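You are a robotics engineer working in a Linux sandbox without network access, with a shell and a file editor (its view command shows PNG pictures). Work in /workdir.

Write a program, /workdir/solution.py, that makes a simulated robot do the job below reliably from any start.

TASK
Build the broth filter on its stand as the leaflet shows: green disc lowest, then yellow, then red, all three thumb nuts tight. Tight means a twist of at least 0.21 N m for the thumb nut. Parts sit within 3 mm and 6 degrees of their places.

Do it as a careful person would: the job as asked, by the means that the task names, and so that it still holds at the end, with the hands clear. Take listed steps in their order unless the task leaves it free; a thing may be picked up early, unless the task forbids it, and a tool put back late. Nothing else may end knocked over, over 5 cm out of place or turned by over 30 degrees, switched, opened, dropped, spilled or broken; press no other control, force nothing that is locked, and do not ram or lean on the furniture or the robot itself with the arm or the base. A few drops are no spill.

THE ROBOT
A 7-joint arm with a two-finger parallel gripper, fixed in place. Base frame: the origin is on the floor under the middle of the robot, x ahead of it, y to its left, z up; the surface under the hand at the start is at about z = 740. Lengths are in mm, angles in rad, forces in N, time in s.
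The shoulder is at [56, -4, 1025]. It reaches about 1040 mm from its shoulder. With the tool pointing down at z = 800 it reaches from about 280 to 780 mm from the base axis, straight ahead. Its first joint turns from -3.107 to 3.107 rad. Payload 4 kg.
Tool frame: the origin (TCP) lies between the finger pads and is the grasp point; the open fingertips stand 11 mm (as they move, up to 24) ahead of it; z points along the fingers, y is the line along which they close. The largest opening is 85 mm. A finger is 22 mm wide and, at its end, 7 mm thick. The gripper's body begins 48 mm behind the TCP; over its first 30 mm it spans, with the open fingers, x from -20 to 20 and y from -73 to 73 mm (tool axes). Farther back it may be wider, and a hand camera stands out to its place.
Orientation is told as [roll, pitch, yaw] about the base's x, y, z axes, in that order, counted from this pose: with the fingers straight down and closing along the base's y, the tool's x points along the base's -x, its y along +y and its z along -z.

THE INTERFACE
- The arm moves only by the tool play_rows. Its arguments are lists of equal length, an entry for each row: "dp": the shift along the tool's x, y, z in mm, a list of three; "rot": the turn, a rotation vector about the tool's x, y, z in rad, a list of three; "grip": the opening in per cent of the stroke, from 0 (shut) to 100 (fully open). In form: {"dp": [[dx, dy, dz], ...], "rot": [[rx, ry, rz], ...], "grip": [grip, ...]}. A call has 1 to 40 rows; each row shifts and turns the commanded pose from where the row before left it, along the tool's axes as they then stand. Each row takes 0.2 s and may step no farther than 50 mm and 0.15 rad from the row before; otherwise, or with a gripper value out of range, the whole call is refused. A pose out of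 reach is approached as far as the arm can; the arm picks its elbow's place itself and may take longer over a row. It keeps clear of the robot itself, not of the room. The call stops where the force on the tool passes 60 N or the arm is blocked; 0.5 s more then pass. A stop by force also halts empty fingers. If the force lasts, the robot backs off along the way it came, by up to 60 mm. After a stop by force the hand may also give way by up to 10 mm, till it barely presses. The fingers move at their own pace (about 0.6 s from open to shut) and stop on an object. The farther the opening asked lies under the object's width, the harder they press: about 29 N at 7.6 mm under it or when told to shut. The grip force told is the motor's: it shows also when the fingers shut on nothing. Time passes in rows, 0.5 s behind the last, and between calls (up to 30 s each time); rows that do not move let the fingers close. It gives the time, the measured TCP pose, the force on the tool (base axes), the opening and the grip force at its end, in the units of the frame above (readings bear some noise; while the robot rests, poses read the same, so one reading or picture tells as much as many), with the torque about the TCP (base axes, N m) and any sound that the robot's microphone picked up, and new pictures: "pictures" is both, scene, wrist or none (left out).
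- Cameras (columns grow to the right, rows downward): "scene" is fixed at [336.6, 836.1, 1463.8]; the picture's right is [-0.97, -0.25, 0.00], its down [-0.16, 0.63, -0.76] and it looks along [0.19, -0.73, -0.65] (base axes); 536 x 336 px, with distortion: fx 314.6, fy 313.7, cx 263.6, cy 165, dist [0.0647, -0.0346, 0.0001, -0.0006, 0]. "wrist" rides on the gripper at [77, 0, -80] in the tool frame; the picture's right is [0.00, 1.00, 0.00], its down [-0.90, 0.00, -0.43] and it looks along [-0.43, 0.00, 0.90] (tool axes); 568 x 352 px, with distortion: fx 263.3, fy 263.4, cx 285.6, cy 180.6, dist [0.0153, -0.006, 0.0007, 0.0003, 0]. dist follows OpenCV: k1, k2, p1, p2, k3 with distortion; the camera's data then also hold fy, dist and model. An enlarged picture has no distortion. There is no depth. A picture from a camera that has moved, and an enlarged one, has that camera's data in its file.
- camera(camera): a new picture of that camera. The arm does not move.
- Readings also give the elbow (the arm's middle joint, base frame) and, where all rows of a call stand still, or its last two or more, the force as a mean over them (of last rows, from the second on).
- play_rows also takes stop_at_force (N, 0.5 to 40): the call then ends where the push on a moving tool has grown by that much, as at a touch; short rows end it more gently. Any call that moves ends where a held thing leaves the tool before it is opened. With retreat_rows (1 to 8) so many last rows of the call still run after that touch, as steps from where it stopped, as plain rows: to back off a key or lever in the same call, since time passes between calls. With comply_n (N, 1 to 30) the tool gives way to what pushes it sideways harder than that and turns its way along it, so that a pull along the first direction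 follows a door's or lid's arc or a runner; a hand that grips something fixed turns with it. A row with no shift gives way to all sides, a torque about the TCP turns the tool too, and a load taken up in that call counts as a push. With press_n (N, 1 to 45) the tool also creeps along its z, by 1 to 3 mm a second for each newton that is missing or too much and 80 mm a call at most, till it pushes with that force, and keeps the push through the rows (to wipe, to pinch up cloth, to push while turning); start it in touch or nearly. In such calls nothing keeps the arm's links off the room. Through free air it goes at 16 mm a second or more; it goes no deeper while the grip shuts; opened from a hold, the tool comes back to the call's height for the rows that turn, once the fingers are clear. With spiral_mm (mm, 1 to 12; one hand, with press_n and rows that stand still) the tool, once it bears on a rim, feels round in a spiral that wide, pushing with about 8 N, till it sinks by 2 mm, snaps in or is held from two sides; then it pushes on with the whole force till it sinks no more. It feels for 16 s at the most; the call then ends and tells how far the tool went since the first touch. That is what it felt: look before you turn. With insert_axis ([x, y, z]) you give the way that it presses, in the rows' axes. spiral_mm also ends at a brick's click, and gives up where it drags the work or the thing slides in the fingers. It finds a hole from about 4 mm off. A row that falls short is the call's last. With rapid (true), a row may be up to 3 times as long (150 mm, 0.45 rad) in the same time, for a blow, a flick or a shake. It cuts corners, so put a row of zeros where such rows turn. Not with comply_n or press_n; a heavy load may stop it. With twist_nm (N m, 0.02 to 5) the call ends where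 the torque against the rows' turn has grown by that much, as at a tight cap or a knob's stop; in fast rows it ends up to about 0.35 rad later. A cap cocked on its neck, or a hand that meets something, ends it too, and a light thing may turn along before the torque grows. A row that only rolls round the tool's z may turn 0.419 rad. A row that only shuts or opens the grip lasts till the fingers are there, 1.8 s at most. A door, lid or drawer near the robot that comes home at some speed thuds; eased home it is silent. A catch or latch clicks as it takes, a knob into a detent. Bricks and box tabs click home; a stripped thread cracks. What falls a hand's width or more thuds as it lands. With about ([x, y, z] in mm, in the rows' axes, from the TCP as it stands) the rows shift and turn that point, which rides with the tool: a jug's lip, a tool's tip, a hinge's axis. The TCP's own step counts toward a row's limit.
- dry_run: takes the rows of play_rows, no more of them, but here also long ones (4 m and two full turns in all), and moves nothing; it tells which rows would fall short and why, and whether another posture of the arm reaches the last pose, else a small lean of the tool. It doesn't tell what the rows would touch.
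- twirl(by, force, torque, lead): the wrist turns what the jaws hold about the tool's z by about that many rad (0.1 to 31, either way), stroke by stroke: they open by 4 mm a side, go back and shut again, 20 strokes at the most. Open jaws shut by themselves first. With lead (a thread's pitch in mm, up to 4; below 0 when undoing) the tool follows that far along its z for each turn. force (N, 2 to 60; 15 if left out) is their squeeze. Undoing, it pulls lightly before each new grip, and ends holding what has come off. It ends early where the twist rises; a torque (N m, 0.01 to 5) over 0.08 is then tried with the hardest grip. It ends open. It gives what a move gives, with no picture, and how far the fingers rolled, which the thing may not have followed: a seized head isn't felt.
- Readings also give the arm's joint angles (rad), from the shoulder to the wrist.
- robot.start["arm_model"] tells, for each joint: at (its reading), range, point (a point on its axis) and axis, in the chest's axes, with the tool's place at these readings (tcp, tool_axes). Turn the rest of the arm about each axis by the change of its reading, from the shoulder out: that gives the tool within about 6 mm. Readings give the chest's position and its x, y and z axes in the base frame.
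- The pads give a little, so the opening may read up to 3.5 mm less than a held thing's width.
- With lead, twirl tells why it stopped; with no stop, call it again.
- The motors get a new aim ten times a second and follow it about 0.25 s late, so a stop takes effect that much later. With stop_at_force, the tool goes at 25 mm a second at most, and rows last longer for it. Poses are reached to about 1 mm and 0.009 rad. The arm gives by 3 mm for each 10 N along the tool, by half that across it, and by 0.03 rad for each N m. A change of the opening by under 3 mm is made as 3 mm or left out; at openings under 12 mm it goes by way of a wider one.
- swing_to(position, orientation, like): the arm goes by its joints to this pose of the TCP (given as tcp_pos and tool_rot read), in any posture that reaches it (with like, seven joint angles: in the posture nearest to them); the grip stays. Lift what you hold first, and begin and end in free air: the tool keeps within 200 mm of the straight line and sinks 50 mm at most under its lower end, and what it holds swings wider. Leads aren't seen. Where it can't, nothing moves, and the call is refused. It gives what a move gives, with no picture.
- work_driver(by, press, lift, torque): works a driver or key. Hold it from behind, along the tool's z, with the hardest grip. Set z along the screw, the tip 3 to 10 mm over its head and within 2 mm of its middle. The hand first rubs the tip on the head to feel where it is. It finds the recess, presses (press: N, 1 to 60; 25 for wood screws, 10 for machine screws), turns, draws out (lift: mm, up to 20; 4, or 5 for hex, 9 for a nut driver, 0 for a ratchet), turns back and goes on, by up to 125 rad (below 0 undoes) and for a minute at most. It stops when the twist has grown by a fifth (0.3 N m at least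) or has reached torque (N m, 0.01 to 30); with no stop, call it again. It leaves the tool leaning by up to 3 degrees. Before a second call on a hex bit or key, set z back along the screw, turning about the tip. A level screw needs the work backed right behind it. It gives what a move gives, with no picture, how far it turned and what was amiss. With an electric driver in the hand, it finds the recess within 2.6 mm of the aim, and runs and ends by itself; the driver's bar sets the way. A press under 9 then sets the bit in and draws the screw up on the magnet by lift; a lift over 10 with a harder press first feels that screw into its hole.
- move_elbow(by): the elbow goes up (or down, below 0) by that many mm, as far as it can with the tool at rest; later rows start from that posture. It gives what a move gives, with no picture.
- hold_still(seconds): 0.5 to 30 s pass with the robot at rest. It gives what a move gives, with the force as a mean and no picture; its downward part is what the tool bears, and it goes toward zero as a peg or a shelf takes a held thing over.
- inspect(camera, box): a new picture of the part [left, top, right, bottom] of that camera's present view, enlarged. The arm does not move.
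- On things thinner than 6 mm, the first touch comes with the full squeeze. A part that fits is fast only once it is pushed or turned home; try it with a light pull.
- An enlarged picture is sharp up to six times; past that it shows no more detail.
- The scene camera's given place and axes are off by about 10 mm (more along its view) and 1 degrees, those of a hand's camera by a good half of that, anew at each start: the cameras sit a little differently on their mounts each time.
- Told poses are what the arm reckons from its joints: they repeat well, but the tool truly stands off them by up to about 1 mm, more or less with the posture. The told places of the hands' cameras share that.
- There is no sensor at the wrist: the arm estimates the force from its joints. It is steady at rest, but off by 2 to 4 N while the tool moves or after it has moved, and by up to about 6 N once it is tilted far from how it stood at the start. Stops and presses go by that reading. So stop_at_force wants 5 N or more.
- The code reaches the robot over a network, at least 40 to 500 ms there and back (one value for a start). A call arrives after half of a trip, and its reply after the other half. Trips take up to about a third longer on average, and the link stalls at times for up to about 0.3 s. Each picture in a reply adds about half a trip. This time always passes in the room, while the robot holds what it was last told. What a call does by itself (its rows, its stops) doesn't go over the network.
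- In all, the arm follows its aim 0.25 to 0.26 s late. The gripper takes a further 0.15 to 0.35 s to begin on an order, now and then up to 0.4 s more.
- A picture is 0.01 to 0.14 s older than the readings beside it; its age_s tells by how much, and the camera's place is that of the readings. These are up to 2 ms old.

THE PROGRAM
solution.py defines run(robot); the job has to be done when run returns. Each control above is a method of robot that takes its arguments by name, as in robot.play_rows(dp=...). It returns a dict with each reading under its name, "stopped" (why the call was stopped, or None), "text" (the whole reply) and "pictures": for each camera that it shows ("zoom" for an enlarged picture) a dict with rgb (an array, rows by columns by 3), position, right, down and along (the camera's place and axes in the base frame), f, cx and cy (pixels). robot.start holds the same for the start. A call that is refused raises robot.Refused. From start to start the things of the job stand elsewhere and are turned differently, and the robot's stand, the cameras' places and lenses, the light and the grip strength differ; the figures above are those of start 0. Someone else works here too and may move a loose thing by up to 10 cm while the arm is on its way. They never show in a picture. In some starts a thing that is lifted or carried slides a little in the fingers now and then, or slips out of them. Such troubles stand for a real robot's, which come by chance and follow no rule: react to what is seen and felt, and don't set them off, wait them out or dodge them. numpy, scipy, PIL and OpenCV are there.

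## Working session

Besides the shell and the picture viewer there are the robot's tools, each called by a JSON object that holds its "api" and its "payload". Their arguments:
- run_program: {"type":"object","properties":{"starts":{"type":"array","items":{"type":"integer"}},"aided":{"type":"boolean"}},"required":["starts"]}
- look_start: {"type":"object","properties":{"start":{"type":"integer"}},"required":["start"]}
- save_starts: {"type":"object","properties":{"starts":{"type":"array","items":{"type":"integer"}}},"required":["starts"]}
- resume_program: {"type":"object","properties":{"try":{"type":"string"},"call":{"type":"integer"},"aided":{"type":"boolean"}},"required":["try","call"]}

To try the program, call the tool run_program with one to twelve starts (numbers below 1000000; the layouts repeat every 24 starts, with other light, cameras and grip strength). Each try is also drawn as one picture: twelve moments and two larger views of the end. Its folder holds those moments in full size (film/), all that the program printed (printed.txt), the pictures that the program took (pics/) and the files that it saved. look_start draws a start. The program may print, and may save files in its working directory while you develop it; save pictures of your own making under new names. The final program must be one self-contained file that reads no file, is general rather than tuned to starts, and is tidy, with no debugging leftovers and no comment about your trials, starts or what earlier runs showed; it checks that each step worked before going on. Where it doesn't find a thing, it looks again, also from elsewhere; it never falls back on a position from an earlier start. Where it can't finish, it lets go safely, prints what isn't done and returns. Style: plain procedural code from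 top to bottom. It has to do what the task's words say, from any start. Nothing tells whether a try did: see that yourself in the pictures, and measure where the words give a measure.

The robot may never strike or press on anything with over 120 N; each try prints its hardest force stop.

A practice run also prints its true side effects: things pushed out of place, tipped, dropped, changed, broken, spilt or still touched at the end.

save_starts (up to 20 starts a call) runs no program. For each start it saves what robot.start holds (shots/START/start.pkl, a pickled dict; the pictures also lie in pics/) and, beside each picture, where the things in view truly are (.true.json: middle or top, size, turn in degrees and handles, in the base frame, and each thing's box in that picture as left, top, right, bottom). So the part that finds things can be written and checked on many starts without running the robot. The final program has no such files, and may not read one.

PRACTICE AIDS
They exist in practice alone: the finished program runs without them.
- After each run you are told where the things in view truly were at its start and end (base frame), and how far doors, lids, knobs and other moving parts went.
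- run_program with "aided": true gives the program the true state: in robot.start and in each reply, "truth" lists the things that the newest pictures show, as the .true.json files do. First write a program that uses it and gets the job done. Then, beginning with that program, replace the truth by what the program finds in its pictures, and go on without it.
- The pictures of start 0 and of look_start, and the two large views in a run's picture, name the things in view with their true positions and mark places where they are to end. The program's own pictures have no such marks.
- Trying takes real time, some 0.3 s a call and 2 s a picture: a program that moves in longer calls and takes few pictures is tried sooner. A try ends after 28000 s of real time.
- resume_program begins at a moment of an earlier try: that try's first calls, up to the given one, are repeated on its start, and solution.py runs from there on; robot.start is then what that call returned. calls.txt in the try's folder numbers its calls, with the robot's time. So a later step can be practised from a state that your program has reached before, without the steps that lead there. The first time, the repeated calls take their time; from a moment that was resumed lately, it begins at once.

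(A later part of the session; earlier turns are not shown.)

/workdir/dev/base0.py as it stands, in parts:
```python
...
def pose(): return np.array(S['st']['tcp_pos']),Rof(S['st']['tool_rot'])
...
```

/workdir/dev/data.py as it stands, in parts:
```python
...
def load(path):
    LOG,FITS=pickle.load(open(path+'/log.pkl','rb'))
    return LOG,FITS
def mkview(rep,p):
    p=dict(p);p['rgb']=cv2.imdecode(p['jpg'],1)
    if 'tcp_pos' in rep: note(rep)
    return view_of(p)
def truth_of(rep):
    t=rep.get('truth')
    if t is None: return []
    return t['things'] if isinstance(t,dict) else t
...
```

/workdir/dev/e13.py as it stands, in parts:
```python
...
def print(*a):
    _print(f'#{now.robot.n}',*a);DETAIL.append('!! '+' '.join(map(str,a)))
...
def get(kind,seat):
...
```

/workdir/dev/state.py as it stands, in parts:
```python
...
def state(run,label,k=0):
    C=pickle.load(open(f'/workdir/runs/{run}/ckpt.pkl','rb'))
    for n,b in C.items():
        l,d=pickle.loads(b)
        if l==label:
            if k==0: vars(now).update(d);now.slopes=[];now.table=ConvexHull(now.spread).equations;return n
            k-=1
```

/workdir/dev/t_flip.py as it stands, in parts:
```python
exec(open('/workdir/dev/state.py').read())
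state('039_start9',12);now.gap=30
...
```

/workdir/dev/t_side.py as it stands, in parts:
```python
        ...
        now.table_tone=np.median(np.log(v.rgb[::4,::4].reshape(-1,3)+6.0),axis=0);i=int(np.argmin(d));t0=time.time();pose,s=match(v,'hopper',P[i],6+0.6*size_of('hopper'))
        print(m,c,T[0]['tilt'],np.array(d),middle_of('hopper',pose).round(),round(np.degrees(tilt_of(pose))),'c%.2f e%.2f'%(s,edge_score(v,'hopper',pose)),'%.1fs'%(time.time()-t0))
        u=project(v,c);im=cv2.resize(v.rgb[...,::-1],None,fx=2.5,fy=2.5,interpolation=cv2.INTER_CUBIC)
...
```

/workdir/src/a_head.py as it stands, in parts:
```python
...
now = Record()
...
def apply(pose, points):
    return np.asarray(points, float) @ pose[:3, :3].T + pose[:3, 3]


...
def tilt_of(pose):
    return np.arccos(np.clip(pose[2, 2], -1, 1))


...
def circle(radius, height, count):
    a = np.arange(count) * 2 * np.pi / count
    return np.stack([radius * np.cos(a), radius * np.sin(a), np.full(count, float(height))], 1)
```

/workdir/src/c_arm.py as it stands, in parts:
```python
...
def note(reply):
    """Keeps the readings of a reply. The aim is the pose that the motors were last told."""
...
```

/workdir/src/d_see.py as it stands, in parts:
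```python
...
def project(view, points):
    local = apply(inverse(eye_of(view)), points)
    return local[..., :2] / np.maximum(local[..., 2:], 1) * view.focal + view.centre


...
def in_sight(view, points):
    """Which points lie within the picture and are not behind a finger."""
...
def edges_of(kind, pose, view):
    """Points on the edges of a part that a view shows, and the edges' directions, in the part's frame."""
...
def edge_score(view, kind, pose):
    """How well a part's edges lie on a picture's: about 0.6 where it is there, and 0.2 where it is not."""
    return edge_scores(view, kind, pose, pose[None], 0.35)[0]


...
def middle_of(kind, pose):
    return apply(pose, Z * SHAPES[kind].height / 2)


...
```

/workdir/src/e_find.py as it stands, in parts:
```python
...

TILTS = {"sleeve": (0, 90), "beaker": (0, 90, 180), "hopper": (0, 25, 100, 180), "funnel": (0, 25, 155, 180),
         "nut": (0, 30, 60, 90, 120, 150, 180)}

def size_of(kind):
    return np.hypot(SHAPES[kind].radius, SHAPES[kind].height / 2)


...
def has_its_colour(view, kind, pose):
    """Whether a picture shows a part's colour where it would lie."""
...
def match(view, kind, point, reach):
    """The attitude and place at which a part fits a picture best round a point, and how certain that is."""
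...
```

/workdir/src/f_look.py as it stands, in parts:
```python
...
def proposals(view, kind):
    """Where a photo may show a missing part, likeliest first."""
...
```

View /tmp/m.png

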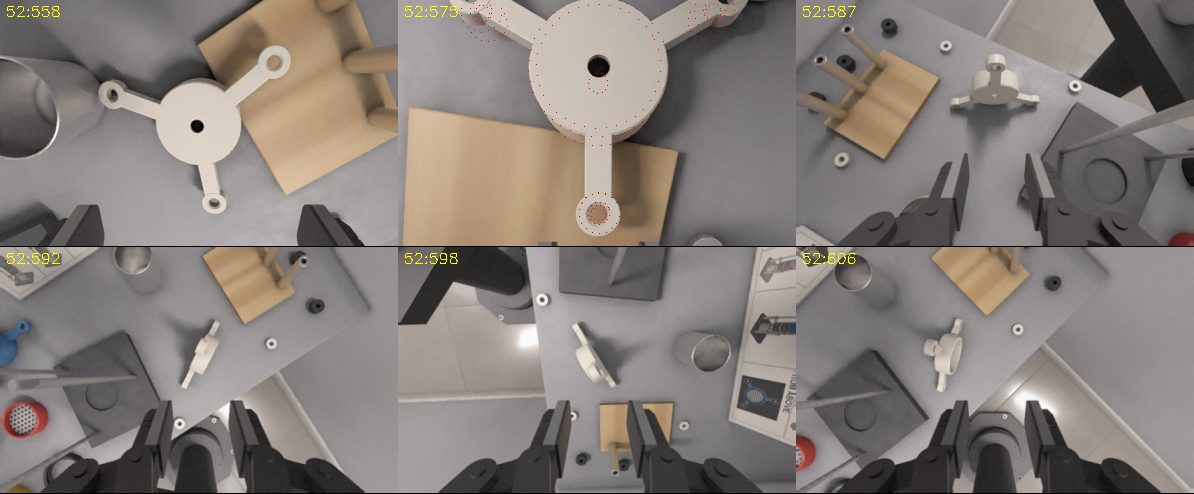

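```bash
cd /workdir && cat dev/state.py dev/data.py && python - <<'E'
import re
s=open('src/e_find.py').read()
s=s.replace('''TILTS = {"sleeve": (0, 90), "beaker": (0, 90, 180), "hopper": (0, 25, 100, 180), "funnel": (0, 25, 155, 180),
         "nut": (0, 30, 60, 90, 120, 150, 180)}''','''TILTS = {"sleeve": (0, 90), "beaker": (0, 90, 180), "nut": (0, 30, 60, 90, 120, 150, 180),
         "hopper": (0, 20, 100, 160, 180), "funnel": (0, 20, 100, 160, 180)}''')
open('src/e_find.py','w').write(s)
E
cat > dev/t_side2.py <<'E'
# python dev/t_side2.py RUN label kind a b
exec(open('/workdir/dev/state.py').read())
import time
run,label,kind,a,b=sys.argv[1:6];a=int(a);b=int(b)
LOG,FITS=load('/workdir/runs/'+run);state(run,label);now.doubt=1.5
now.things=[t for t in now.things if t.kind!=kind];ims=[];now.held=None
NAME=dict(green='fine',yellow='medium',red='coarse')
for m,name,kw,rep,pics in LOG:
    if 'tcp_pos' in rep: note(rep)
    if name=='camera' and a<m<b and len(ims)<10:
        v=mkview(rep,pics['wrist']);T=[u for u in truth_of(rep) if NAME.get(kind,kind) in u['name']]
        if not T: continue
        c=np.array(T[0]['centre']);P=proposals(v,kind);d=[np.linalg.norm((p-c)[:2]).round() for p in P]
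        if not d or min(d)>70: print(m,'no proposal',d);continue
        now.table_tone=np.median(np.log(v.rgb[::4,::4].reshape(-1,3)+6.0),axis=0);i=int(np.argmin(d));t0=time.time();pose,s=match(v,kind,P[i],6+0.6*size_of(kind))
        print(m,c,T[0]['tilt'],np.array(d),middle_of(kind,pose).round(),round(np.degrees(tilt_of(pose))),'c%.2f e%.2f'%(s,edge_score(v,kind,pose)),has_its_colour(v,kind,pose),'%.1fs'%(time.time()-t0))
        u=project(v,c);im=cv2.resize(v.rgb[...,::-1],None,fx=2.5,fy=2.5,interpolation=cv2.INTER_CUBIC)
        for q in project(v,apply(pose,edges_of(kind,pose,v)[0])): cv2.circle(im,tuple(np.round((q+.5)*2.5).astype(int).tolist()),1,(0,0,255),-1)
        ims.append(cv2.getRectSubPix(im,(240,240),tuple((u*2.5).tolist())))
while len(ims)<10: ims.append(np.zeros((240,240,3),'u1'))
cv2.imwrite('/tmp/m.png',np.vstack([np.hstack(ims[:5]),np.hstack(ims[5:10])]))
E
python dev/t_side2.py 045_start52 funnel3 funnel 584 700; grep -n '^==\|DROP' runs/045_start51/detail.txt
```

```text
exec(open('/workdir/dev/data.py').read())
def state(run,label,k=0):
    C=pickle.load(open(f'/workdir/runs/{run}/ckpt.pkl','rb'))
    for n,b in C.items():
        l,d=pickle.loads(b)
        if l==label:
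            if k==0: vars(now).update(d);now.slopes=[];now.table=ConvexHull(now.spread).equations;return n
            k-=1
import pickle,glob,sys,numpy as np,cv2
sys.path.insert(0,'/workdir')
src=''.join(open(f).read() for f in sorted(glob.glob('/workdir/src/*.py')))
exec(compile(src,'src','exec'))
now.doubt=0.8;now.slopes=[];now.things=[];now.held=None
KIND={"filter stand":"stand","steel beaker":"beaker","funnel plate":"funnel","seal ring":"ring","fine filter disc":"green","medium filter disc":"yellow","coarse filter disc":"red","filter hopper":"hopper","long sleeve":"sleeve","thick washer":"washer","thumb nut":"nut"}
def load(path):
    LOG,FITS=pickle.load(open(path+'/log.pkl','rb'))
    return LOG,FITS
def mkview(rep,p):
    p=dict(p);p['rgb']=cv2.imdecode(p['jpg'],1)
    if 'tcp_pos' in rep: note(rep)
    return view_of(p)
def truth_of(rep):
    t=rep.get('truth')
    if t is None: return []
    return t['things'] if isinstance(t,dict) else t
def survey(s):
    path=[p for r in('008','009','010') for p in glob.glob(f'/workdir/runs/{r}_start{s}')][0]
    LOG,_=load(path);views=[];zooms=[];T=[];start=None
    now.mount=np.eye(4)
    for n,name,kw,rep,pics in LOG:
        if 'tcp_pos' in rep: note(rep)
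        for t in truth_of(rep):
            if not any(t['name']==u['name'] and np.linalg.norm(np.array(t['centre'])-u['centre'])<5 for u in T): T.append(t)
        if name=='start': start=(rep,pics);learn_arm(rep)
        if name=='camera': views.append(mkview(rep,pics['wrist']))
        if name=='inspect': zooms.append(mkview(rep,pics['zoom']))
    return views,zooms,T,start
def true_pose(t):
    k=KIND[t['name']];c=np.array(t['centre'],float);a=np.radians(t['yaw']+90)
    if k in('funnel','hopper'):
        # bbox centre is 19 mm toward the ear at yaw+90
        c=c-19*np.array([np.cos(a),np.sin(a),0])
    if k=='stand': c=c-15*np.array([np.cos(a),np.sin(a),0])
    c[2]=t['foot_top_z'][0]
    return k,shift(c)@turn(Z*a)
learn_arm(pickle.load(open('/workdir/shots/0/start.pkl','rb')))
587 [511.  81. 780.] 90 [ 17. 234. 174.] [514. 129. 753.] 0 c0.18 e0.22 False 1.3s
592 [511.  81. 780.] 90 [199. 359.  53. 182.] [496. 110. 797.] 89 c0.12 e0.47 False 1.2s
598 [511.  81. 780.] 90 [386. 195. 322.  43. 354. 168.] [621.  74. 798.] 97 c0.20 e0.63 False 1.3s
606 [511.  81. 780.] 90 [354. 215.  31. 179. 283.] [445. 172. 787.] 113 c0.01 e0.62 False 1.3s
613 [511.  81. 780.] 90 [389. 230.  42. 167. 172. 295.] [503. 132. 801.] 110 c0.16 e0.42 False 1.3s
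621 no proposal [np.float64(277.0), np.float64(175.0), np.float64(143.0), np.float64(154.0)]
627 [511.  81. 780.] 90 [340.  53. 258.] [502.  82. 797.] 89 c0.19 e0.68 True 1.2s
633 no proposal [np.float64(393.0), np.float64(133.0), np.float64(215.0)]
639 [511.  81. 780.] 90 [398. 230.  68.] [386. 126. 792.] 111 c0.89 e0.89 False 0.8s
644 [511.  81. 780.] 90 [464. 739. 174. 663.  66. 266.] [494. 134. 797.] 103 c0.29 e0.34 False 0.9s
652 no proposal [np.float64(247.0)]
656 [511.  81. 780.] 90 [724. 383. 341. 354. 284.  63.] [512.  88. 788.] 111 c0.35 e0.67 True 1.4s
666 no proposal [np.float64(409.0), np.float64(304.0)]
670 no proposal [np.float64(745.0), np.float64(393.0)]
674 no proposal [np.float64(781.0), np.float64(454.0), np.float64(281.0), np.float64(73.0), np.float64(299.0)]
681 no proposal [np.float64(740.0), np.float64(418.0)]
685 no proposal [np.float64(764.0), np.float64(400.0)]
689 no proposal [np.float64(755.0), np.float64(330.0)]
694 no proposal [np.float64(822.0), np.float64(766.0)]
698 no proposal [np.float64(888.0)]
146:== hopper0 call 60 t 161.5
168:!! DROP hopper at [557.0, 220.0, 895.0]
171:== hopper1 call 70 t 185.8
228:== funnel0 call 241 t 602.2
250:!! DROP funnel at [573.0, 140.0, 1037.0]
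253:== funnel1 call 251 t 624.1
295:!! DROP funnel at [571.0, 139.0, 992.0]
298:== funnel2 call 297 t 734.4
340:!! DROP funnel at [574.0, 142.0, 1076.0]
343:== funnel3 call 343 t 849.6
```

View /tmp/m.png

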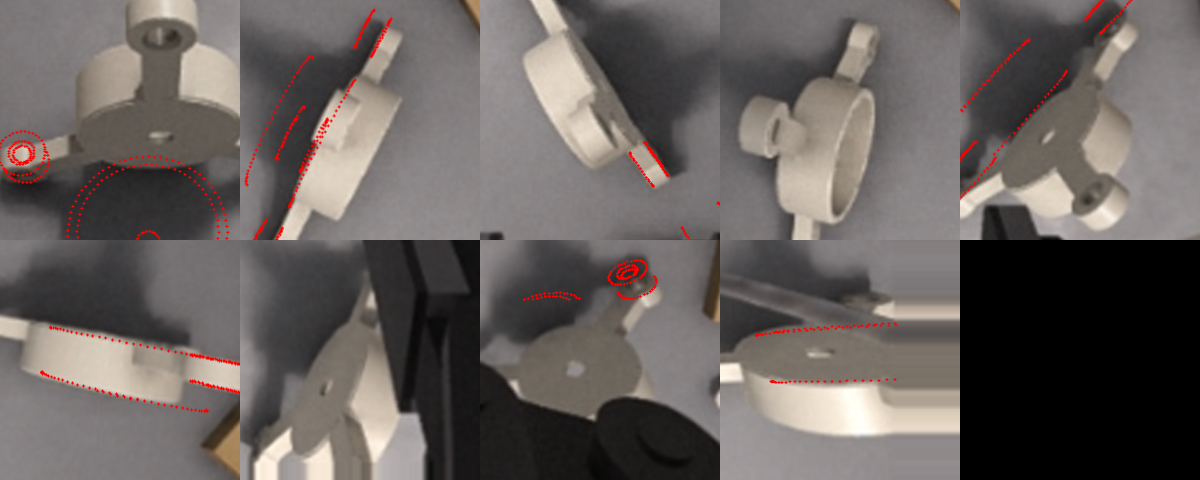

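```bash
cd /workdir && cat src/d_see.py src/b_parts.py
```

```text
# ---------------------------------------------------------------- pictures and edge fitting

CAMERA = shift([77, 0, -80]) @ turn(-Y * 0.4423) @ turn(Z * np.pi / 2)


def covers():
    """The parts that may hide others: the held one and those that are built in."""
    return [(t.kind, now.pose @ now.in_hand if t is now.held else t.pose) for t in now.things
            if t is now.held or t.seat is not None]


def view_of(picture):
    """An undistorted picture with its camera's data."""
    focal = np.array([picture["f"], picture.get("fy", picture["f"])])
    centre = np.array([picture["cx"], picture["cy"]]) - 0.5
    rgb = np.asarray(picture["rgb"])
    if picture.get("dist") is not None:
        lens = np.array([[focal[0], 0, centre[0]], [0, focal[1], centre[1]], [0, 0, 1]])
        maps = cv2.initUndistortRectifyMap(lens, np.array(picture["dist"], float), None, lens,
                                           rgb.shape[1::-1], cv2.CV_32FC1)
        rgb = cv2.remap(rgb, *maps, cv2.INTER_LINEAR, borderMode=cv2.BORDER_REPLICATE)
    told = shift(picture["position"])
    told[:3, :3] = Rotation.from_matrix(np.array([picture[k] for k in ("right", "down", "along")]).T).as_matrix()
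    return Record(rgb=rgb, tone=np.log(rgb.astype(np.float32) + 20), focal=focal, centre=centre, told=told,
                  tool=now.pose, gap=now.gap, covers=covers(), tint=None)


def eye_of(view):
    """The true pose of a view's camera."""
    return view.told @ now.mount


def project(view, points):
    local = apply(inverse(eye_of(view)), points)
    return local[..., :2] / np.maximum(local[..., 2:], 1) * view.focal + view.centre


def sample(image, pixels):
    flat = pixels.reshape(len(pixels), -1, 2).astype(np.float32)
    values = cv2.remap(image, flat, None, cv2.INTER_LINEAR, borderMode=cv2.BORDER_REPLICATE)
    return values.reshape(pixels.shape[:-1] + image.shape[2:])


def photo():
    return view_of(now.robot.camera(camera="wrist")["pictures"]["wrist"])


def close_up(points, margin):
    """An enlarged picture of the points, with a margin in mm around them."""
    rows, columns = now.lens.rgb.shape[:2]
    local = apply(inverse(now.pose @ CAMERA @ now.mount), points)
    local = local[local[:, 2] > 30]
    if len(local) == 0:
        return photo()
    pixels = local[:, :2] / local[:, 2:] * now.lens.focal + now.lens.centre
    low, high = pixels.min(0), pixels.max(0)
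    half = np.maximum((high - low) / 2 + margin * now.lens.focal / local[:, 2].min(), [45, 28])
    box = np.r_[np.maximum((low + high) / 2 - half, 0), np.minimum((low + high) / 2 + half, [columns, rows])]
    if min(box[2:] - box[:2]) < 20:
        return photo()
    return view_of(now.robot.inspect(camera="wrist", box=[int(b) for b in box])["pictures"]["zoom"])


def in_sight(view, points):
    """Which points lie within the picture and are not behind a finger."""
    pixels = project(view, points)
    seen = np.all((pixels > 3) & (pixels < np.array(view.rgb.shape[1::-1]) - 4), axis=-1)
    to_tool = inverse(view.tool)
    eye = apply(to_tool, eye_of(view)[:3, 3])
    rays = apply(to_tool, points) - eye + 1e-9
    for low, high in finger_outline(view.gap):
        a, b = (low - now.doubt - eye) / rays, (high + now.doubt - eye) / rays
        seen &= np.minimum(a, b).max(-1) > np.minimum(np.maximum(a, b).min(-1), 1)
    return seen


def is_hidden(points, eye, part):
    """Which points lie behind a part as seen from eye, all in the part's frame."""
    hidden = np.zeros(len(points), bool)
    rays = unit(eye - points)
    for body in part.bodies:
        (_, low), (radius, high) = body.outline.min(0), body.outline.max(0)
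        middle, reach = body.at + Z * (low + high) / 2, np.hypot(radius, (high - low) / 2)
        nearest = ((middle - points) * rays).sum(1)
        close = (np.linalg.norm(points + nearest[:, None] * rays - middle, axis=1) < reach) & (nearest > -reach)
        depths = np.maximum(nearest[close, None] - reach, 0.6) + np.arange(0, 2 * reach, 1.2)
        way = points[close, None] + rays[close, None] * depths[..., None] - body.at
        column = np.minimum(4 * np.linalg.norm(way[..., :2], axis=-1), 239)
        row = np.clip(4 * way[..., 2] + 8, 0, 1199)
        hidden[close] |= body.section[np.round(row).astype(int), np.round(column).astype(int)].any(1)
    return hidden


def edges_of(kind, pose, view):
    """Points on the edges of a part that a view shows, and the edges' directions, in the part's frame."""
    part = SHAPES[kind]
    eye = apply(inverse(pose), eye_of(view)[:3, 3])
    points, tangents = [], []
    for body in part.bodies:
        for radius, height in body.rims:
            rim = circle(radius, height, int(16 + 1.8 * radius))
            points.append(body.at + rim)
            tangents.append(unit(np.cross(Z, rim)))
        toward = (eye - body.at) * [1, 1, 0]
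        for radius, low, high in body.flanks:
            cosine = radius / max(np.linalg.norm(toward), 1e-9)
            for side in (-1, 1) if cosine < 0.8 else ():
                out = radius * apply(turn(Z * side * np.arccos(cosine)), unit(toward))
                heights = np.linspace(low, high, int(2 + min(22, (high - low) / 2.5)))
                points.append(body.at + out + heights[:, None] * Z)
                tangents.append(np.tile(Z, (len(heights), 1)))
    for a, b in part.lines:
        if a[2] > 0 or np.cross(b - a, Z) @ (eye - a) > 0:
            points.append(np.linspace(a, b, 32)[1:-1])
            tangents.append(np.tile(unit(b - a), (30, 1)))
    points, tangents = np.vstack(points), np.vstack(tangents)
    seen = in_sight(view, apply(pose, points))
    points, tangents = points[seen], tangents[seen]
    others = [(k, p) for k, p in view.covers if k != kind or np.linalg.norm(p[:3, 3] - pose[:3, 3]) > 16]
    for other, other_pose in [(kind, pose)] + others:
        into = inverse(other_pose) @ pose
        seen = ~is_hidden(apply(into, points), apply(into, eye), SHAPES[other])
        points, tangents = points[seen], tangents[seen]
    return points, tangents


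def across_edges(view, points, tangents):
    """Directions across edges as a view sees them, and the size of a pixel there."""
    rays = points - eye_of(view)[:3, 3]
    return unit(np.cross(tangents, rays)), np.median(rays @ eye_of(view)[:3, 2]) / view.focal[0]


def slopes_of(view, sigma):
    """How a picture's tone changes to the right and downward, when it is blurred by about sigma pixels."""
    sigma = 1.25 ** round(np.log(max(1.0, sigma)) / np.log(1.25))
    for other, other_sigma, slopes in now.slopes:
        if other is view and other_sigma == sigma:
            return slopes
    tone = cv2.GaussianBlur(view.tone, (0, 0), sigma)
    slopes = [cv2.Sobel(tone, cv2.CV_32F, dx, 1 - dx, ksize=1) * sigma for dx in (1, 0)]
    now.slopes = now.slopes[-4:] + [(view, sigma, slopes)]
    return slopes


def edge_matches(view, kind, pose, trials, blur):
    """For trial poses near a pose: how well each point of a part's edges lies on the picture's, and how they run."""
    points, tangents = edges_of(kind, pose, view)
    if len(points) < 12:
        return np.zeros((len(trials), 1)), np.ones((len(trials), 1, 2))
    keep = slice(None, None, len(points) // 220 + 1)
    points, tangents = points[keep], tangents[keep]
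    pixel = across_edges(view, apply(pose, points), tangents @ pose[:3, :3].T)[1]
    slopes = slopes_of(view, blur / pixel)
    world = points @ trials[:, :3, :3].transpose(0, 2, 1) + trials[:, None, :3, 3]
    pixels = project(view, world)
    along = unit(project(view, world + 0.1 * tangents @ trials[:, :3, :3].transpose(0, 2, 1)) - pixels)
    du, dv = (sample(slope, pixels) for slope in slopes)
    crossing = np.sqrt(((du * along[..., 1:] - dv * along[..., :1]) ** 2).mean(-1))
    lengthwise = np.sqrt(((du * along[..., :1] + dv * along[..., 1:]) ** 2).mean(-1))
    return np.maximum(crossing - lengthwise, 0) / (crossing + 0.05), along


def edge_scores(view, kind, pose, trials, blur):
    return edge_matches(view, kind, pose, trials, blur)[0].mean(1)


def tint_scores(view, kind, trials):
    """For trial poses: how much of a part lies where a view shows its colour, if the view has a tint."""
    if view.tint is None:
        return np.zeros(len(trials))
    points = SHAPES[kind].core @ trials[:, :3, :3].transpose(0, 2, 1) + trials[:, None, :3, 3]
    return sample(view.tint, project(view, points)).mean(1)


def likelihoods(views, kind, pose, trials, blur):
    return np.mean([edge_scores(view, kind, pose, trials, blur) + tint_scores(view, kind, trials) for view in views], axis=0)


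def edge_score(view, kind, pose):
    """How well a part's edges lie on a picture's: about 0.6 where it is there, and 0.2 where it is not."""
    return edge_scores(view, kind, pose, pose[None], 0.35)[0]


def certainty(view, kind, pose):
    """How well those edges of a part fit that run the way in which they fit worst: a mere line scores nothing."""
    (matches,), (along,) = edge_matches(view, kind, pose, pose[None], 0.4)
    weights = (along @ circle(1, 0, 12)[:6, :2].T) ** 8 + 1e-9
    return (matches @ weights / weights.sum(0)).min() + 0.3 * max(0, tint_scores(view, kind, pose[None])[0] - 0.4)


def best_shift(view, kind, pose, reach, axes=(X, Y)):
    """The pose, shifted along two axes by up to reach, at which a part's edges fit best; the nearer the likelier."""
    step = max(0.5, reach / 14)
    while True:
        grid = np.arange(-np.ceil(reach / step), np.ceil(reach / step) + 1) * step
        shifts = np.array([a * axes[0] + b * axes[1] for a in grid for b in grid])
        trials = np.array([shift(s) @ pose for s in shifts])
        scores = edge_scores(view, kind, pose, trials, 0.55 * step)
        pose = trials[(scores * (1 - 0.06 * np.linalg.norm(shifts, axis=1) / reach)).argmax()]
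        if step <= 0.5:
            return pose
        reach, step = 1.5 * step, max(0.5, step / 2.5)


def middle_of(kind, pose):
    return apply(pose, Z * SHAPES[kind].height / 2)


def rested(kind, poses, floor):
    """Poses raised or lowered till the part just touches a level floor."""
    poses, up = np.array(poses), np.array(poses)[..., 2, :3]
    slant = np.hypot(up[..., :1], up[..., 1:2])
    lows = [up @ body.at + (up[..., 2:] * body.outline[:, 1] - slant * body.outline[:, 0]).min(-1)
            for body in SHAPES[kind].bodies]
    poses[..., 2, 3] = floor - np.min(lows, axis=0)
    return poses


def home_in(views, kind, pose, frame, spreads, floor=None):
    """Tries poses scattered ever more closely round the best so far, along and about the axes of frame."""
    scatter = np.random.default_rng(0).normal(size=(240, 6)) * spreads
    scatter[0], half, axes = 0, Z * SHAPES[kind].height / 2, frame[:3, :3]
    while True:
        trials = np.tile(np.eye(4), (len(scatter), 1, 1))
        trials[:, :3, :3] = Rotation.from_rotvec(scatter[:, 3:] @ axes.T).as_matrix() @ pose[:3, :3]
        trials[:, :3, 3] = middle_of(kind, pose) + scatter[:, :3] @ axes.T - trials[:, :3, :3] @ half
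        trials = trials if floor is None else rested(kind, trials, floor)
        spread = scatter[:, :3].std(0).max()
        scores = likelihoods(views, kind, pose, trials, 0.2 + 0.5 * spread)
        pose, scatter = trials[scores.argmax()], -0.68 * scatter
        if spread < 0.35:
            return pose, scores.max()


def edge_offsets(view, kind, pose, window):
    """For points on a part's edges: the way across, how far off the picture's edge is, and a weight."""
    points, tangents = edges_of(kind, pose, view)
    if len(points) < 12:
        return np.zeros((0, 3)), np.zeros((0, 3)), np.zeros(0), np.zeros(0)
    points, tangents = apply(pose, points), tangents @ pose[:3, :3].T
    across, pixel = across_edges(view, points, tangents)
    window = max(window, 1.5 * pixel)
    steps = np.arange(-np.ceil(4 * window / pixel) - 2, np.ceil(4 * window / pixel) + 3) * pixel / 2
    grid = (points[:, None, None] + across[:, None, None] * steps[:, None, None]
            + tangents[:, None, None] * (np.arange(-2, 3) * 1.2 * pixel)[:, None])
    profile = sample(cv2.GaussianBlur(view.tone, (0, 0), 0.9), project(view, grid)).mean(2)
    slope = np.sqrt(((profile[:, 2:] - profile[:, :-2]) ** 2).mean(-1))
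    left, middle, right = slope[:, :-2], slope[:, 1:-1], slope[:, 2:]
    peaks = np.where((middle >= left) & (middle > right), middle, 0)
    pick = (np.sqrt(peaks) * np.exp(-0.5 * (steps[2:-2] / window) ** 2)).argmax(1)
    left, middle, right, peak = (a[np.arange(len(pick)), pick] for a in (left, middle, right, peaks))
    offsets = steps[2:-2][pick] + pixel / 4 * np.clip((left - right) / np.minimum(left - 2 * middle + right, -1e-9), -1, 1)
    weights = peak ** 2 / (peak ** 2 + 0.015 ** 2) / (1 + (offsets / (0.6 * window)) ** 2) ** 2
    return points, across, offsets, weights


def fit(views, kind, pose, freedom, frame=None, mount_freedom=None):
    """Draws a part's pose onto the edges in views. Returns it and the share of its edges that fit.

    freedom tells how far it may plausibly shift along and turn about the axes of frame.
    With mount_freedom, the camera's place on the hand is corrected as well.
    """
    frame = shift(pose[:3, 3]) if frame is None else frame
    scale = np.r_[freedom, np.zeros(6) if mount_freedom is None else mount_freedom]
    total = np.zeros(12)
    for window in (1.2, 0.9, 0.6, 0.45, 0.35, 0.35):
        normal, target, shares = np.eye(12), -total, []
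        for view in views:
            points, across, offsets, weights = edge_offsets(view, kind, pose, window)
            rows = []
            for sign, axes in ((1, frame), (-1, eye_of(view))):
                way = across @ axes[:3, :3]
                rows += [sign * way, sign * np.cross(apply(inverse(axes), points), way)]
            rows = np.hstack(rows) * scale / 0.6
            normal += rows.T @ (rows * weights[:, None])
            target = target + rows.T @ (offsets / 0.6 * weights)
            shares.append(weights.mean() if len(weights) else 0.0)
        step = np.linalg.solve(normal, target)
        total += step
        step = step * scale
        pose = frame @ shift(step[:3]) @ turn(step[3:6]) @ inverse(frame) @ pose
        now.mount = now.mount @ shift(step[6:9]) @ turn(step[9:])
    return pose, float(np.mean(shares))


# ---------------------------------------------------------------- the parts' shapes

def turned(outline, rims, flanks=(), at=(0, 0, 0)):
    """A turned body: its (radius, height) outline, the rims and the flanks that show as edges."""
    section = np.zeros((1200, 240), np.uint8)
    cv2.fillPoly(section, [np.round(4 * np.array(outline) + [0, 8]).astype(np.int32)], 1)
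    section = cv2.erode(section, np.ones((5, 5), np.uint8))
    return Record(outline=np.array(outline, float), rims=rims, flanks=flanks, section=section,
                  at=np.array(at, float))


def tube(inner, outer, low, high):
    return [(inner, low), (outer, low), (outer, high), (inner, high)]


def ears(low, high):
    rims = [(11.5, high - 0.3), (11.5, low + 0.3), (6.2, high), (4.4, high - 1.6)]
    return [turned(tube(4.6, 11.5, low, high - 0.4), rims, at=rod) for rod in RODS]


def shape(bodies, lines=(), filling=()):
    """A part made of turned bodies, with its straight edges and a cloud of surface points."""
    cloud = [np.reshape(filling, (-1, 3))]
    for body in bodies:
        for a, b in zip(body.outline, np.roll(body.outline, -1, 0)):
            for radius, height in np.linspace(a, b, int(np.linalg.norm(b - a) / 9) + 1, endpoint=False):
                if radius > 0.8 * body.outline[:, 0].max():
                    cloud.append(body.at + circle(radius, height, max(6, int(radius * 0.8))))
    cloud = np.vstack(cloud)
    core = np.vstack([np.reshape(filling, (-1, 3))] + [body.at + circle(radius - 2, height, int(radius / 2))
                                                       for body in bodies for radius, height in body.rims])
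    return Record(bodies=bodies, lines=lines, cloud=cloud, core=core, height=cloud[:, 2].max(),
                  radius=np.linalg.norm(cloud[:, :2], axis=1).max())


def sides(corners, height):
    return list(zip(corners + Z * height, np.roll(corners, -1, 0) + Z * height))


def arms(low, high):
    return [rod * share + unit(np.cross(Z, rod)) * aside + Z * height for rod in RODS
            for share in (0.53, 0.63, 0.73, 0.83) for aside in (-5, 5) for height in (low, high)]


PLATE_CORNERS = np.array([[-65.0, -90, 0], [95, -90, 0], [95, 90, 0], [-65, 90, 0]])
BLOCK_CORNERS = np.array([[-1, -1, 0], [1, -1, 0], [1, 1, 0], [-1, 1, 0]]) * [*BLOCK, 0] / 2
DISC = shape([turned([(0, 10.5), (32, 10.5), (32, 0), (35, 0), (36, 1.3), (36, 24.7), (35, 26), (32, 26),
                      (32, 14), (0, 14)], [(36, 24.7), (32, 26), (36, 1.3)], [(36, 3, 23)])])
SHAPES = {
    "green": DISC, "yellow": DISC, "red": DISC,
    "sleeve": shape([turned(tube(4.8, 9, 0.4, 84.6), [(9, 84.5), (5.2, 85), (4.4, 84.2), (9, 0.5)],
                            [(9, 3, 82)])]),
    "beaker": shape([turned([(0, 0), (32, 0), (32, 82), (30, 82), (30, 2), (0, 2)],
                            [(32, 81.7), (30.8, 81.7), (32, 0.7)], [(32, 5, 78)])]),
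    "ring": shape([turned([(38.5, 0), (41.5, 0), (41.5, 18), (38.5, 18), (36.6, 16), (36.6, 10.5),
                           (32, 10.5), (32, 7.5), (36.6, 7.5), (36.6, 2)],
                          [(41.5, 17.8), (41.5, 0.2), (32, 10.3), (32, 7.7)], [(41.5, 2, 16)])]),
    "washer": shape([turned(tube(4.8, 11, 0.4, 7.6), [(11, 7.5), (11, 0.5), (5.3, 8), (4.45, 7.2)],
                            [(11, 2, 6)])]),
    "nut": shape([turned([(4.5, 0), (8.5, 0), (8.5, 5), (13.7, 5), (13.7, 16), (4.5, 16)],
                         [(13.6, 15.7), (13.6, 5.2), (5.1, 16), (4, 15), (8.5, 0.3), (5.1, 0), (4, 1)], [(13.9, 6, 15)])]),
    "funnel": shape([turned([(5.8, 0), (36, 0), (36, 25), (35, 26), (32, 26), (32, 11), (5.8, 4)],
                            [(36, 25), (31.8, 25.8), (5.8, 4), (36, 0.5)])] + ears(0, 11),
                    filling=arms(1, 10)),
    "hopper": shape([turned([(32, 0), (36, 0), (36, 30), (43, 58), (40, 58), (32, 30)],
                            [(43, 57.8), (40, 58), (36, 0.7), (32, 0)], [(36, 2, 29)])] + ears(11, 22), filling=arms(12, 21)),
    "stand": shape([turned(tube(0, 4, PLATE_TOP, ROD_TOP), [(3, ROD_TOP), (4, ROD_TOP - 1.6)],
                           [(4, 60, ROD_TOP - 3)], at=rod) for rod in RODS]
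                   + [turned(tube(33.5, 36, RECESS_FLOOR, PLATE_TOP - 2), [(33.5, PLATE_TOP - 2)])],
                   lines=sides(PLATE_CORNERS, 0) + sides(PLATE_CORNERS, PLATE_TOP),
                   filling=[(x, y, PLATE_TOP) for x in np.linspace(-65, 95, 15) for y in np.linspace(-90, 90, 17)]),
    "block": shape([], lines=sides(BLOCK_CORNERS, BLOCK_TOP),
                   filling=[(x, y, BLOCK_TOP) for x in np.linspace(-0.5, 0.5, 24) * BLOCK[0]
                            for y in np.linspace(-0.5, 0.5, 18) * BLOCK[1]]),
    "peg": shape([turned(tube(0, 4, 0, 24), [])]),
    "rods": shape([turned(tube(0, 4, ROD_TOP - 90, ROD_TOP), [(3, ROD_TOP), (4, ROD_TOP - 19)],
                          [(4, ROD_TOP - 18, ROD_TOP - 2), (4, ROD_TOP - 80, ROD_TOP - 20)], at=rod) for rod in RODS]),
}
STACKED = ("green", "yellow", "red", "ring")
SYMMETRIC = STACKED + ("washer", "sleeve")
EARED = ("funnel", "hopper")
NEEDED = {"stand": 1, "sleeve": 3, "beaker": 1, "funnel": 1, "ring": 4, "green": 1, "yellow": 1, "red": 1,
          "hopper": 1, "washer": 3, "nut": 3}


def loose(kind, pose, **more):
    """A thing that lies about. One that is built in also has a seat, which is its pose in the stand's frame."""
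    return Record(kind=kind, pose=pose, seat=None, tried=[], **more)


def things_of(kind):
    return [thing for thing in now.things if thing.kind == kind]


def forget(thing):
    """Drops a thing from the known ones and notes where to look for it."""
    now.things = [other for other in now.things if other is not thing]
    now.last_seen[thing.kind] = thing.pose[:3, 3] * [1, 1, 0] + Z * TABLE


def dismiss(thing):
    """Drops a find that has turned out to be something else, so that it is not taken for a part again."""
    now.things = [other for other in now.things if other is not thing]
    now.mirages.append(thing)
```

```bash
cd /workdir && cat > /tmp/t.py <<'E'
exec(open('/workdir/dev/data.py').read())
for s in range(51,57):
    LOG,FITS=load(f'/workdir/runs/045_start{s}');prev=None;tt={}
    L=[(m,name,kw,rep) for m,name,kw,rep,p in LOG]
    for i,(m,name,kw,rep) in enumerate(L):
        if 'finger_gap' in rep and name=='play_rows':
            g=rep['finger_gap']
            if prev and 21<prev[0]<25 and 34<g<39 and len(kw['dp'])==1:
                note(rep);z=now.pose[:3,2]
                before=[(t['name'][:8],t['centre'],t['tilt']) for t in truth_of(prev[1]) if 'funnel' in t['name'] or 'hopper' in t['name']]
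                after=None
                for mm,_,_,r in L[i+1:i+12]:
                    a=[(t['name'][:8],t['centre'],t['tilt']) for t in truth_of(r) if 'funnel' in t['name'] or 'hopper' in t['name']]
                    if a and _ in('camera','inspect') or a and mm>m+3: after=a;break
                print(s,m,now.pose[:3,3].round(),'slant',round(np.degrees(np.arccos(-z[2]))),after)
            prev=(g,rep)
E
python /tmp/t.py; cat dev/t_flip.py
```

```text
52 216 [582. 278. 864.] slant 80 [('funnel p', [504.0, 87.0, 753.0], 0), ('filter h', [632.0, 287.0, 769.0], 180)]
52 252 [634. 224. 842.] slant 72 [('funnel p', [504.0, 87.0, 753.0], 0), ('filter h', [587.0, 265.0, 769.0], 0)]
52 328 [450. 478. 866.] slant 80 [('funnel p', [504.0, 87.0, 753.0], 0), ('filter h', [395.0, 509.0, 778.0], 99)]
52 368 [473. 452. 838.] slant 34 [('funnel p', [504.0, 87.0, 753.0], 0), ('filter h', [424.0, 451.0, 769.0], 0)]
52 452 [485.  70. 871.] slant 72 None
52 494 [505. 124. 869.] slant 63 [('funnel p', [510.0, 147.0, 753.0], 0), ('filter h', [403.0, 500.0, 769.0], 0)]
52 582 [500. 103. 871.] slant 63 [('funnel p', [511.0, 81.0, 780.0], 90), ('filter h', [403.0, 500.0, 769.0], 0)]
53 159 [526. 312. 868.] slant 80 [('funnel p', [370.0, 150.0, 753.0], 0), ('filter h', [488.0, 344.0, 778.0], 99)]
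53 196 [543. 284. 854.] slant 34 [('funnel p', [370.0, 150.0, 753.0], 0), ('filter h', [511.0, 305.0, 769.0], 0)]
54 444 [558. 275. 852.] slant 45 [('funnel p', [397.0, 195.0, 753.0], 0), ('filter h', [556.0, 278.0, 769.0], 0)]
55 139 [646. 167. 853.] slant 46 [('funnel p', [542.0, 111.0, 753.0], 0), ('filter h', [662.0, 207.0, 769.0], 0)]
55 312 [448. 178. 849.] slant 63 [('funnel p', [504.0, 150.0, 753.0], 0), ('filter h', [671.0, 261.0, 769.0], 0)]
exec(open('/workdir/dev/state.py').read())
state('039_start9',12);now.gap=30
for kind in EARED:
  for tilt in (180,100 if kind=='hopper' else 155):
    for head in (0,2.0,3.5,5):
        now.things=[t for t in now.things if t.kind!=kind or t.seat is not None];now.held=None
        p=turn(Z*head)@turn(Y*np.radians(tilt))@turn(Z*np.pi/3);p=rested(kind,shift(np.array([520,150,760])-middle_of(kind,p))@p,TABLE)
        t=loose(kind,p);now.things.append(t);g,h=righting_grasp(t)
        if g is None: print(kind,tilt,head,None);continue
        tool=p@g;now.held=t;now.grip=h;now.in_hand=inverse(g);now.aim=now.pose=shift(Z*35)@tool;now.gap=h.width;now.opening=0
        for i,f in enumerate(free_places(t)):
          try:
            d=putting_down(f);w=way_to(shift(Z*40)@d,CRUISING)
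            print(kind,tilt,head,i,f[:2,3],'ear' if h is BY_EAR else 'body','slant %.0f -> %.0f part tilt %.0f low %.0f, way low %.0f'%(180-np.degrees(tilt_of(tool)),180-np.degrees(tilt_of(d)),np.degrees(tilt_of(d@now.in_hand)),apply(d,load_points())[:,2].min()-740,min(apply(q,load_points())[:,2].min() for q in w)-740));break
          except Trouble as e: pass
        else: print(kind,tilt,head,'NO PLACE')
```

```bash
cd /workdir && cat > /tmp/t.py <<'E'
exec(open('/workdir/dev/data.py').read())
ims=[]
for run,ms in (('045_start52',(587,592,606,613)),('045_start51',(253,258,299,345)),('045_start54',None),('045_start56',None)):
    LOG,FITS=load('/workdir/runs/'+run);k=0
    for m,name,kw,rep,pics in LOG:
        if 'tcp_pos' in rep: note(rep)
        if name=='camera' and (ms is None or m>=ms[min(k,3)]) and k<4:
            T=[u for u in truth_of(rep) if 'funnel' in u['name']]
            if not T: continue
            v=mkview(rep,pics['wrist']);u=project(v,np.array(T[0]['centre']))
            if not in_sight(v,np.array(T[0]['centre'])[None])[0]: continue
            k+=1
            tt=np.median(np.log(v.rgb[::4,::4].reshape(-1,3)+6.0),axis=0)
            tone=np.log(cv2.GaussianBlur(v.rgb.astype(np.float32),(0,0),1.0)+6)-tt
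            w=tone[...,0]-tone[...,2]
            a=np.clip(128+w*600,0,255).astype('u1')
            ims.append(np.hstack([cv2.getRectSubPix(v.rgb[...,::-1].copy(),(150,150),tuple(u.tolist())),cv2.cvtColor(cv2.getRectSubPix(a,(150,150),tuple(u.tolist())),cv2.COLOR_GRAY2BGR)]))
    while len(ims)%4: ims.append(ims[0]*0)
cv2.imwrite('/tmp/m.png',np.vstack([np.hstack(ims[i:i+4]) for i in range(0,len(ims),4)]))
E
python /tmp/t.py
```

```text
Traceback (most recent call last):
  File "/tmp/t.py", line 10, in <module>
    v=mkview(rep,pics['wrist']);u=project(v,np.array(T[0]['centre']))
                                  ~~~~~~~^^^^^^^^^^^^^^^^^^^^^^^^^^^^
  File "src", line 571, in project
  File "src", line 567, in eye_of
AttributeError: 'types.SimpleNamespace' object has no attribute 'mount'. Did you mean: 'doubt'?
```

View /tmp/m.png

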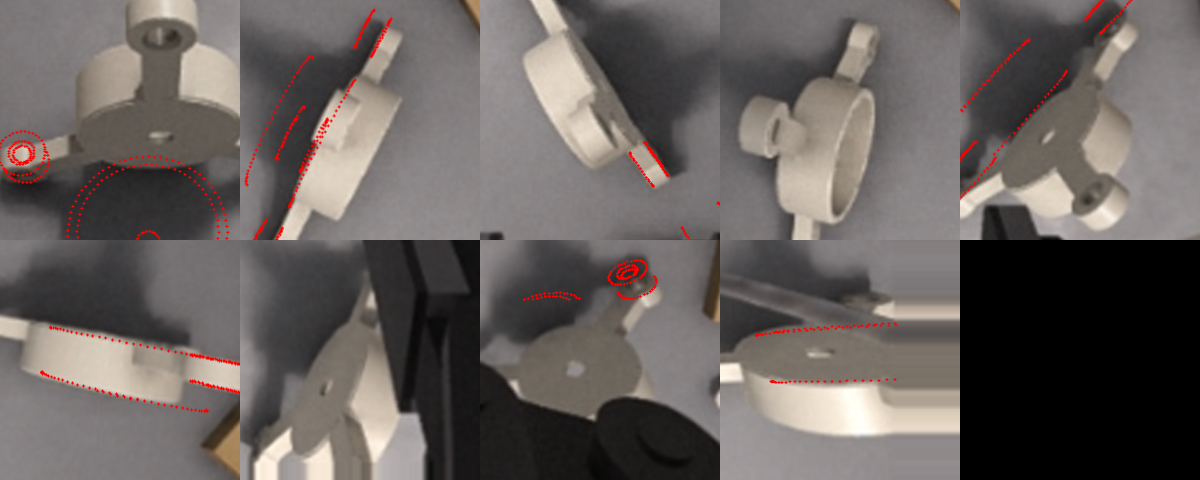

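```bash
cd /workdir && sed -i 's/^ims=\[\]/ims=[];now.mount=np.eye(4)/' /tmp/t.py && python /tmp/t.py
```

```text
(no output)
```

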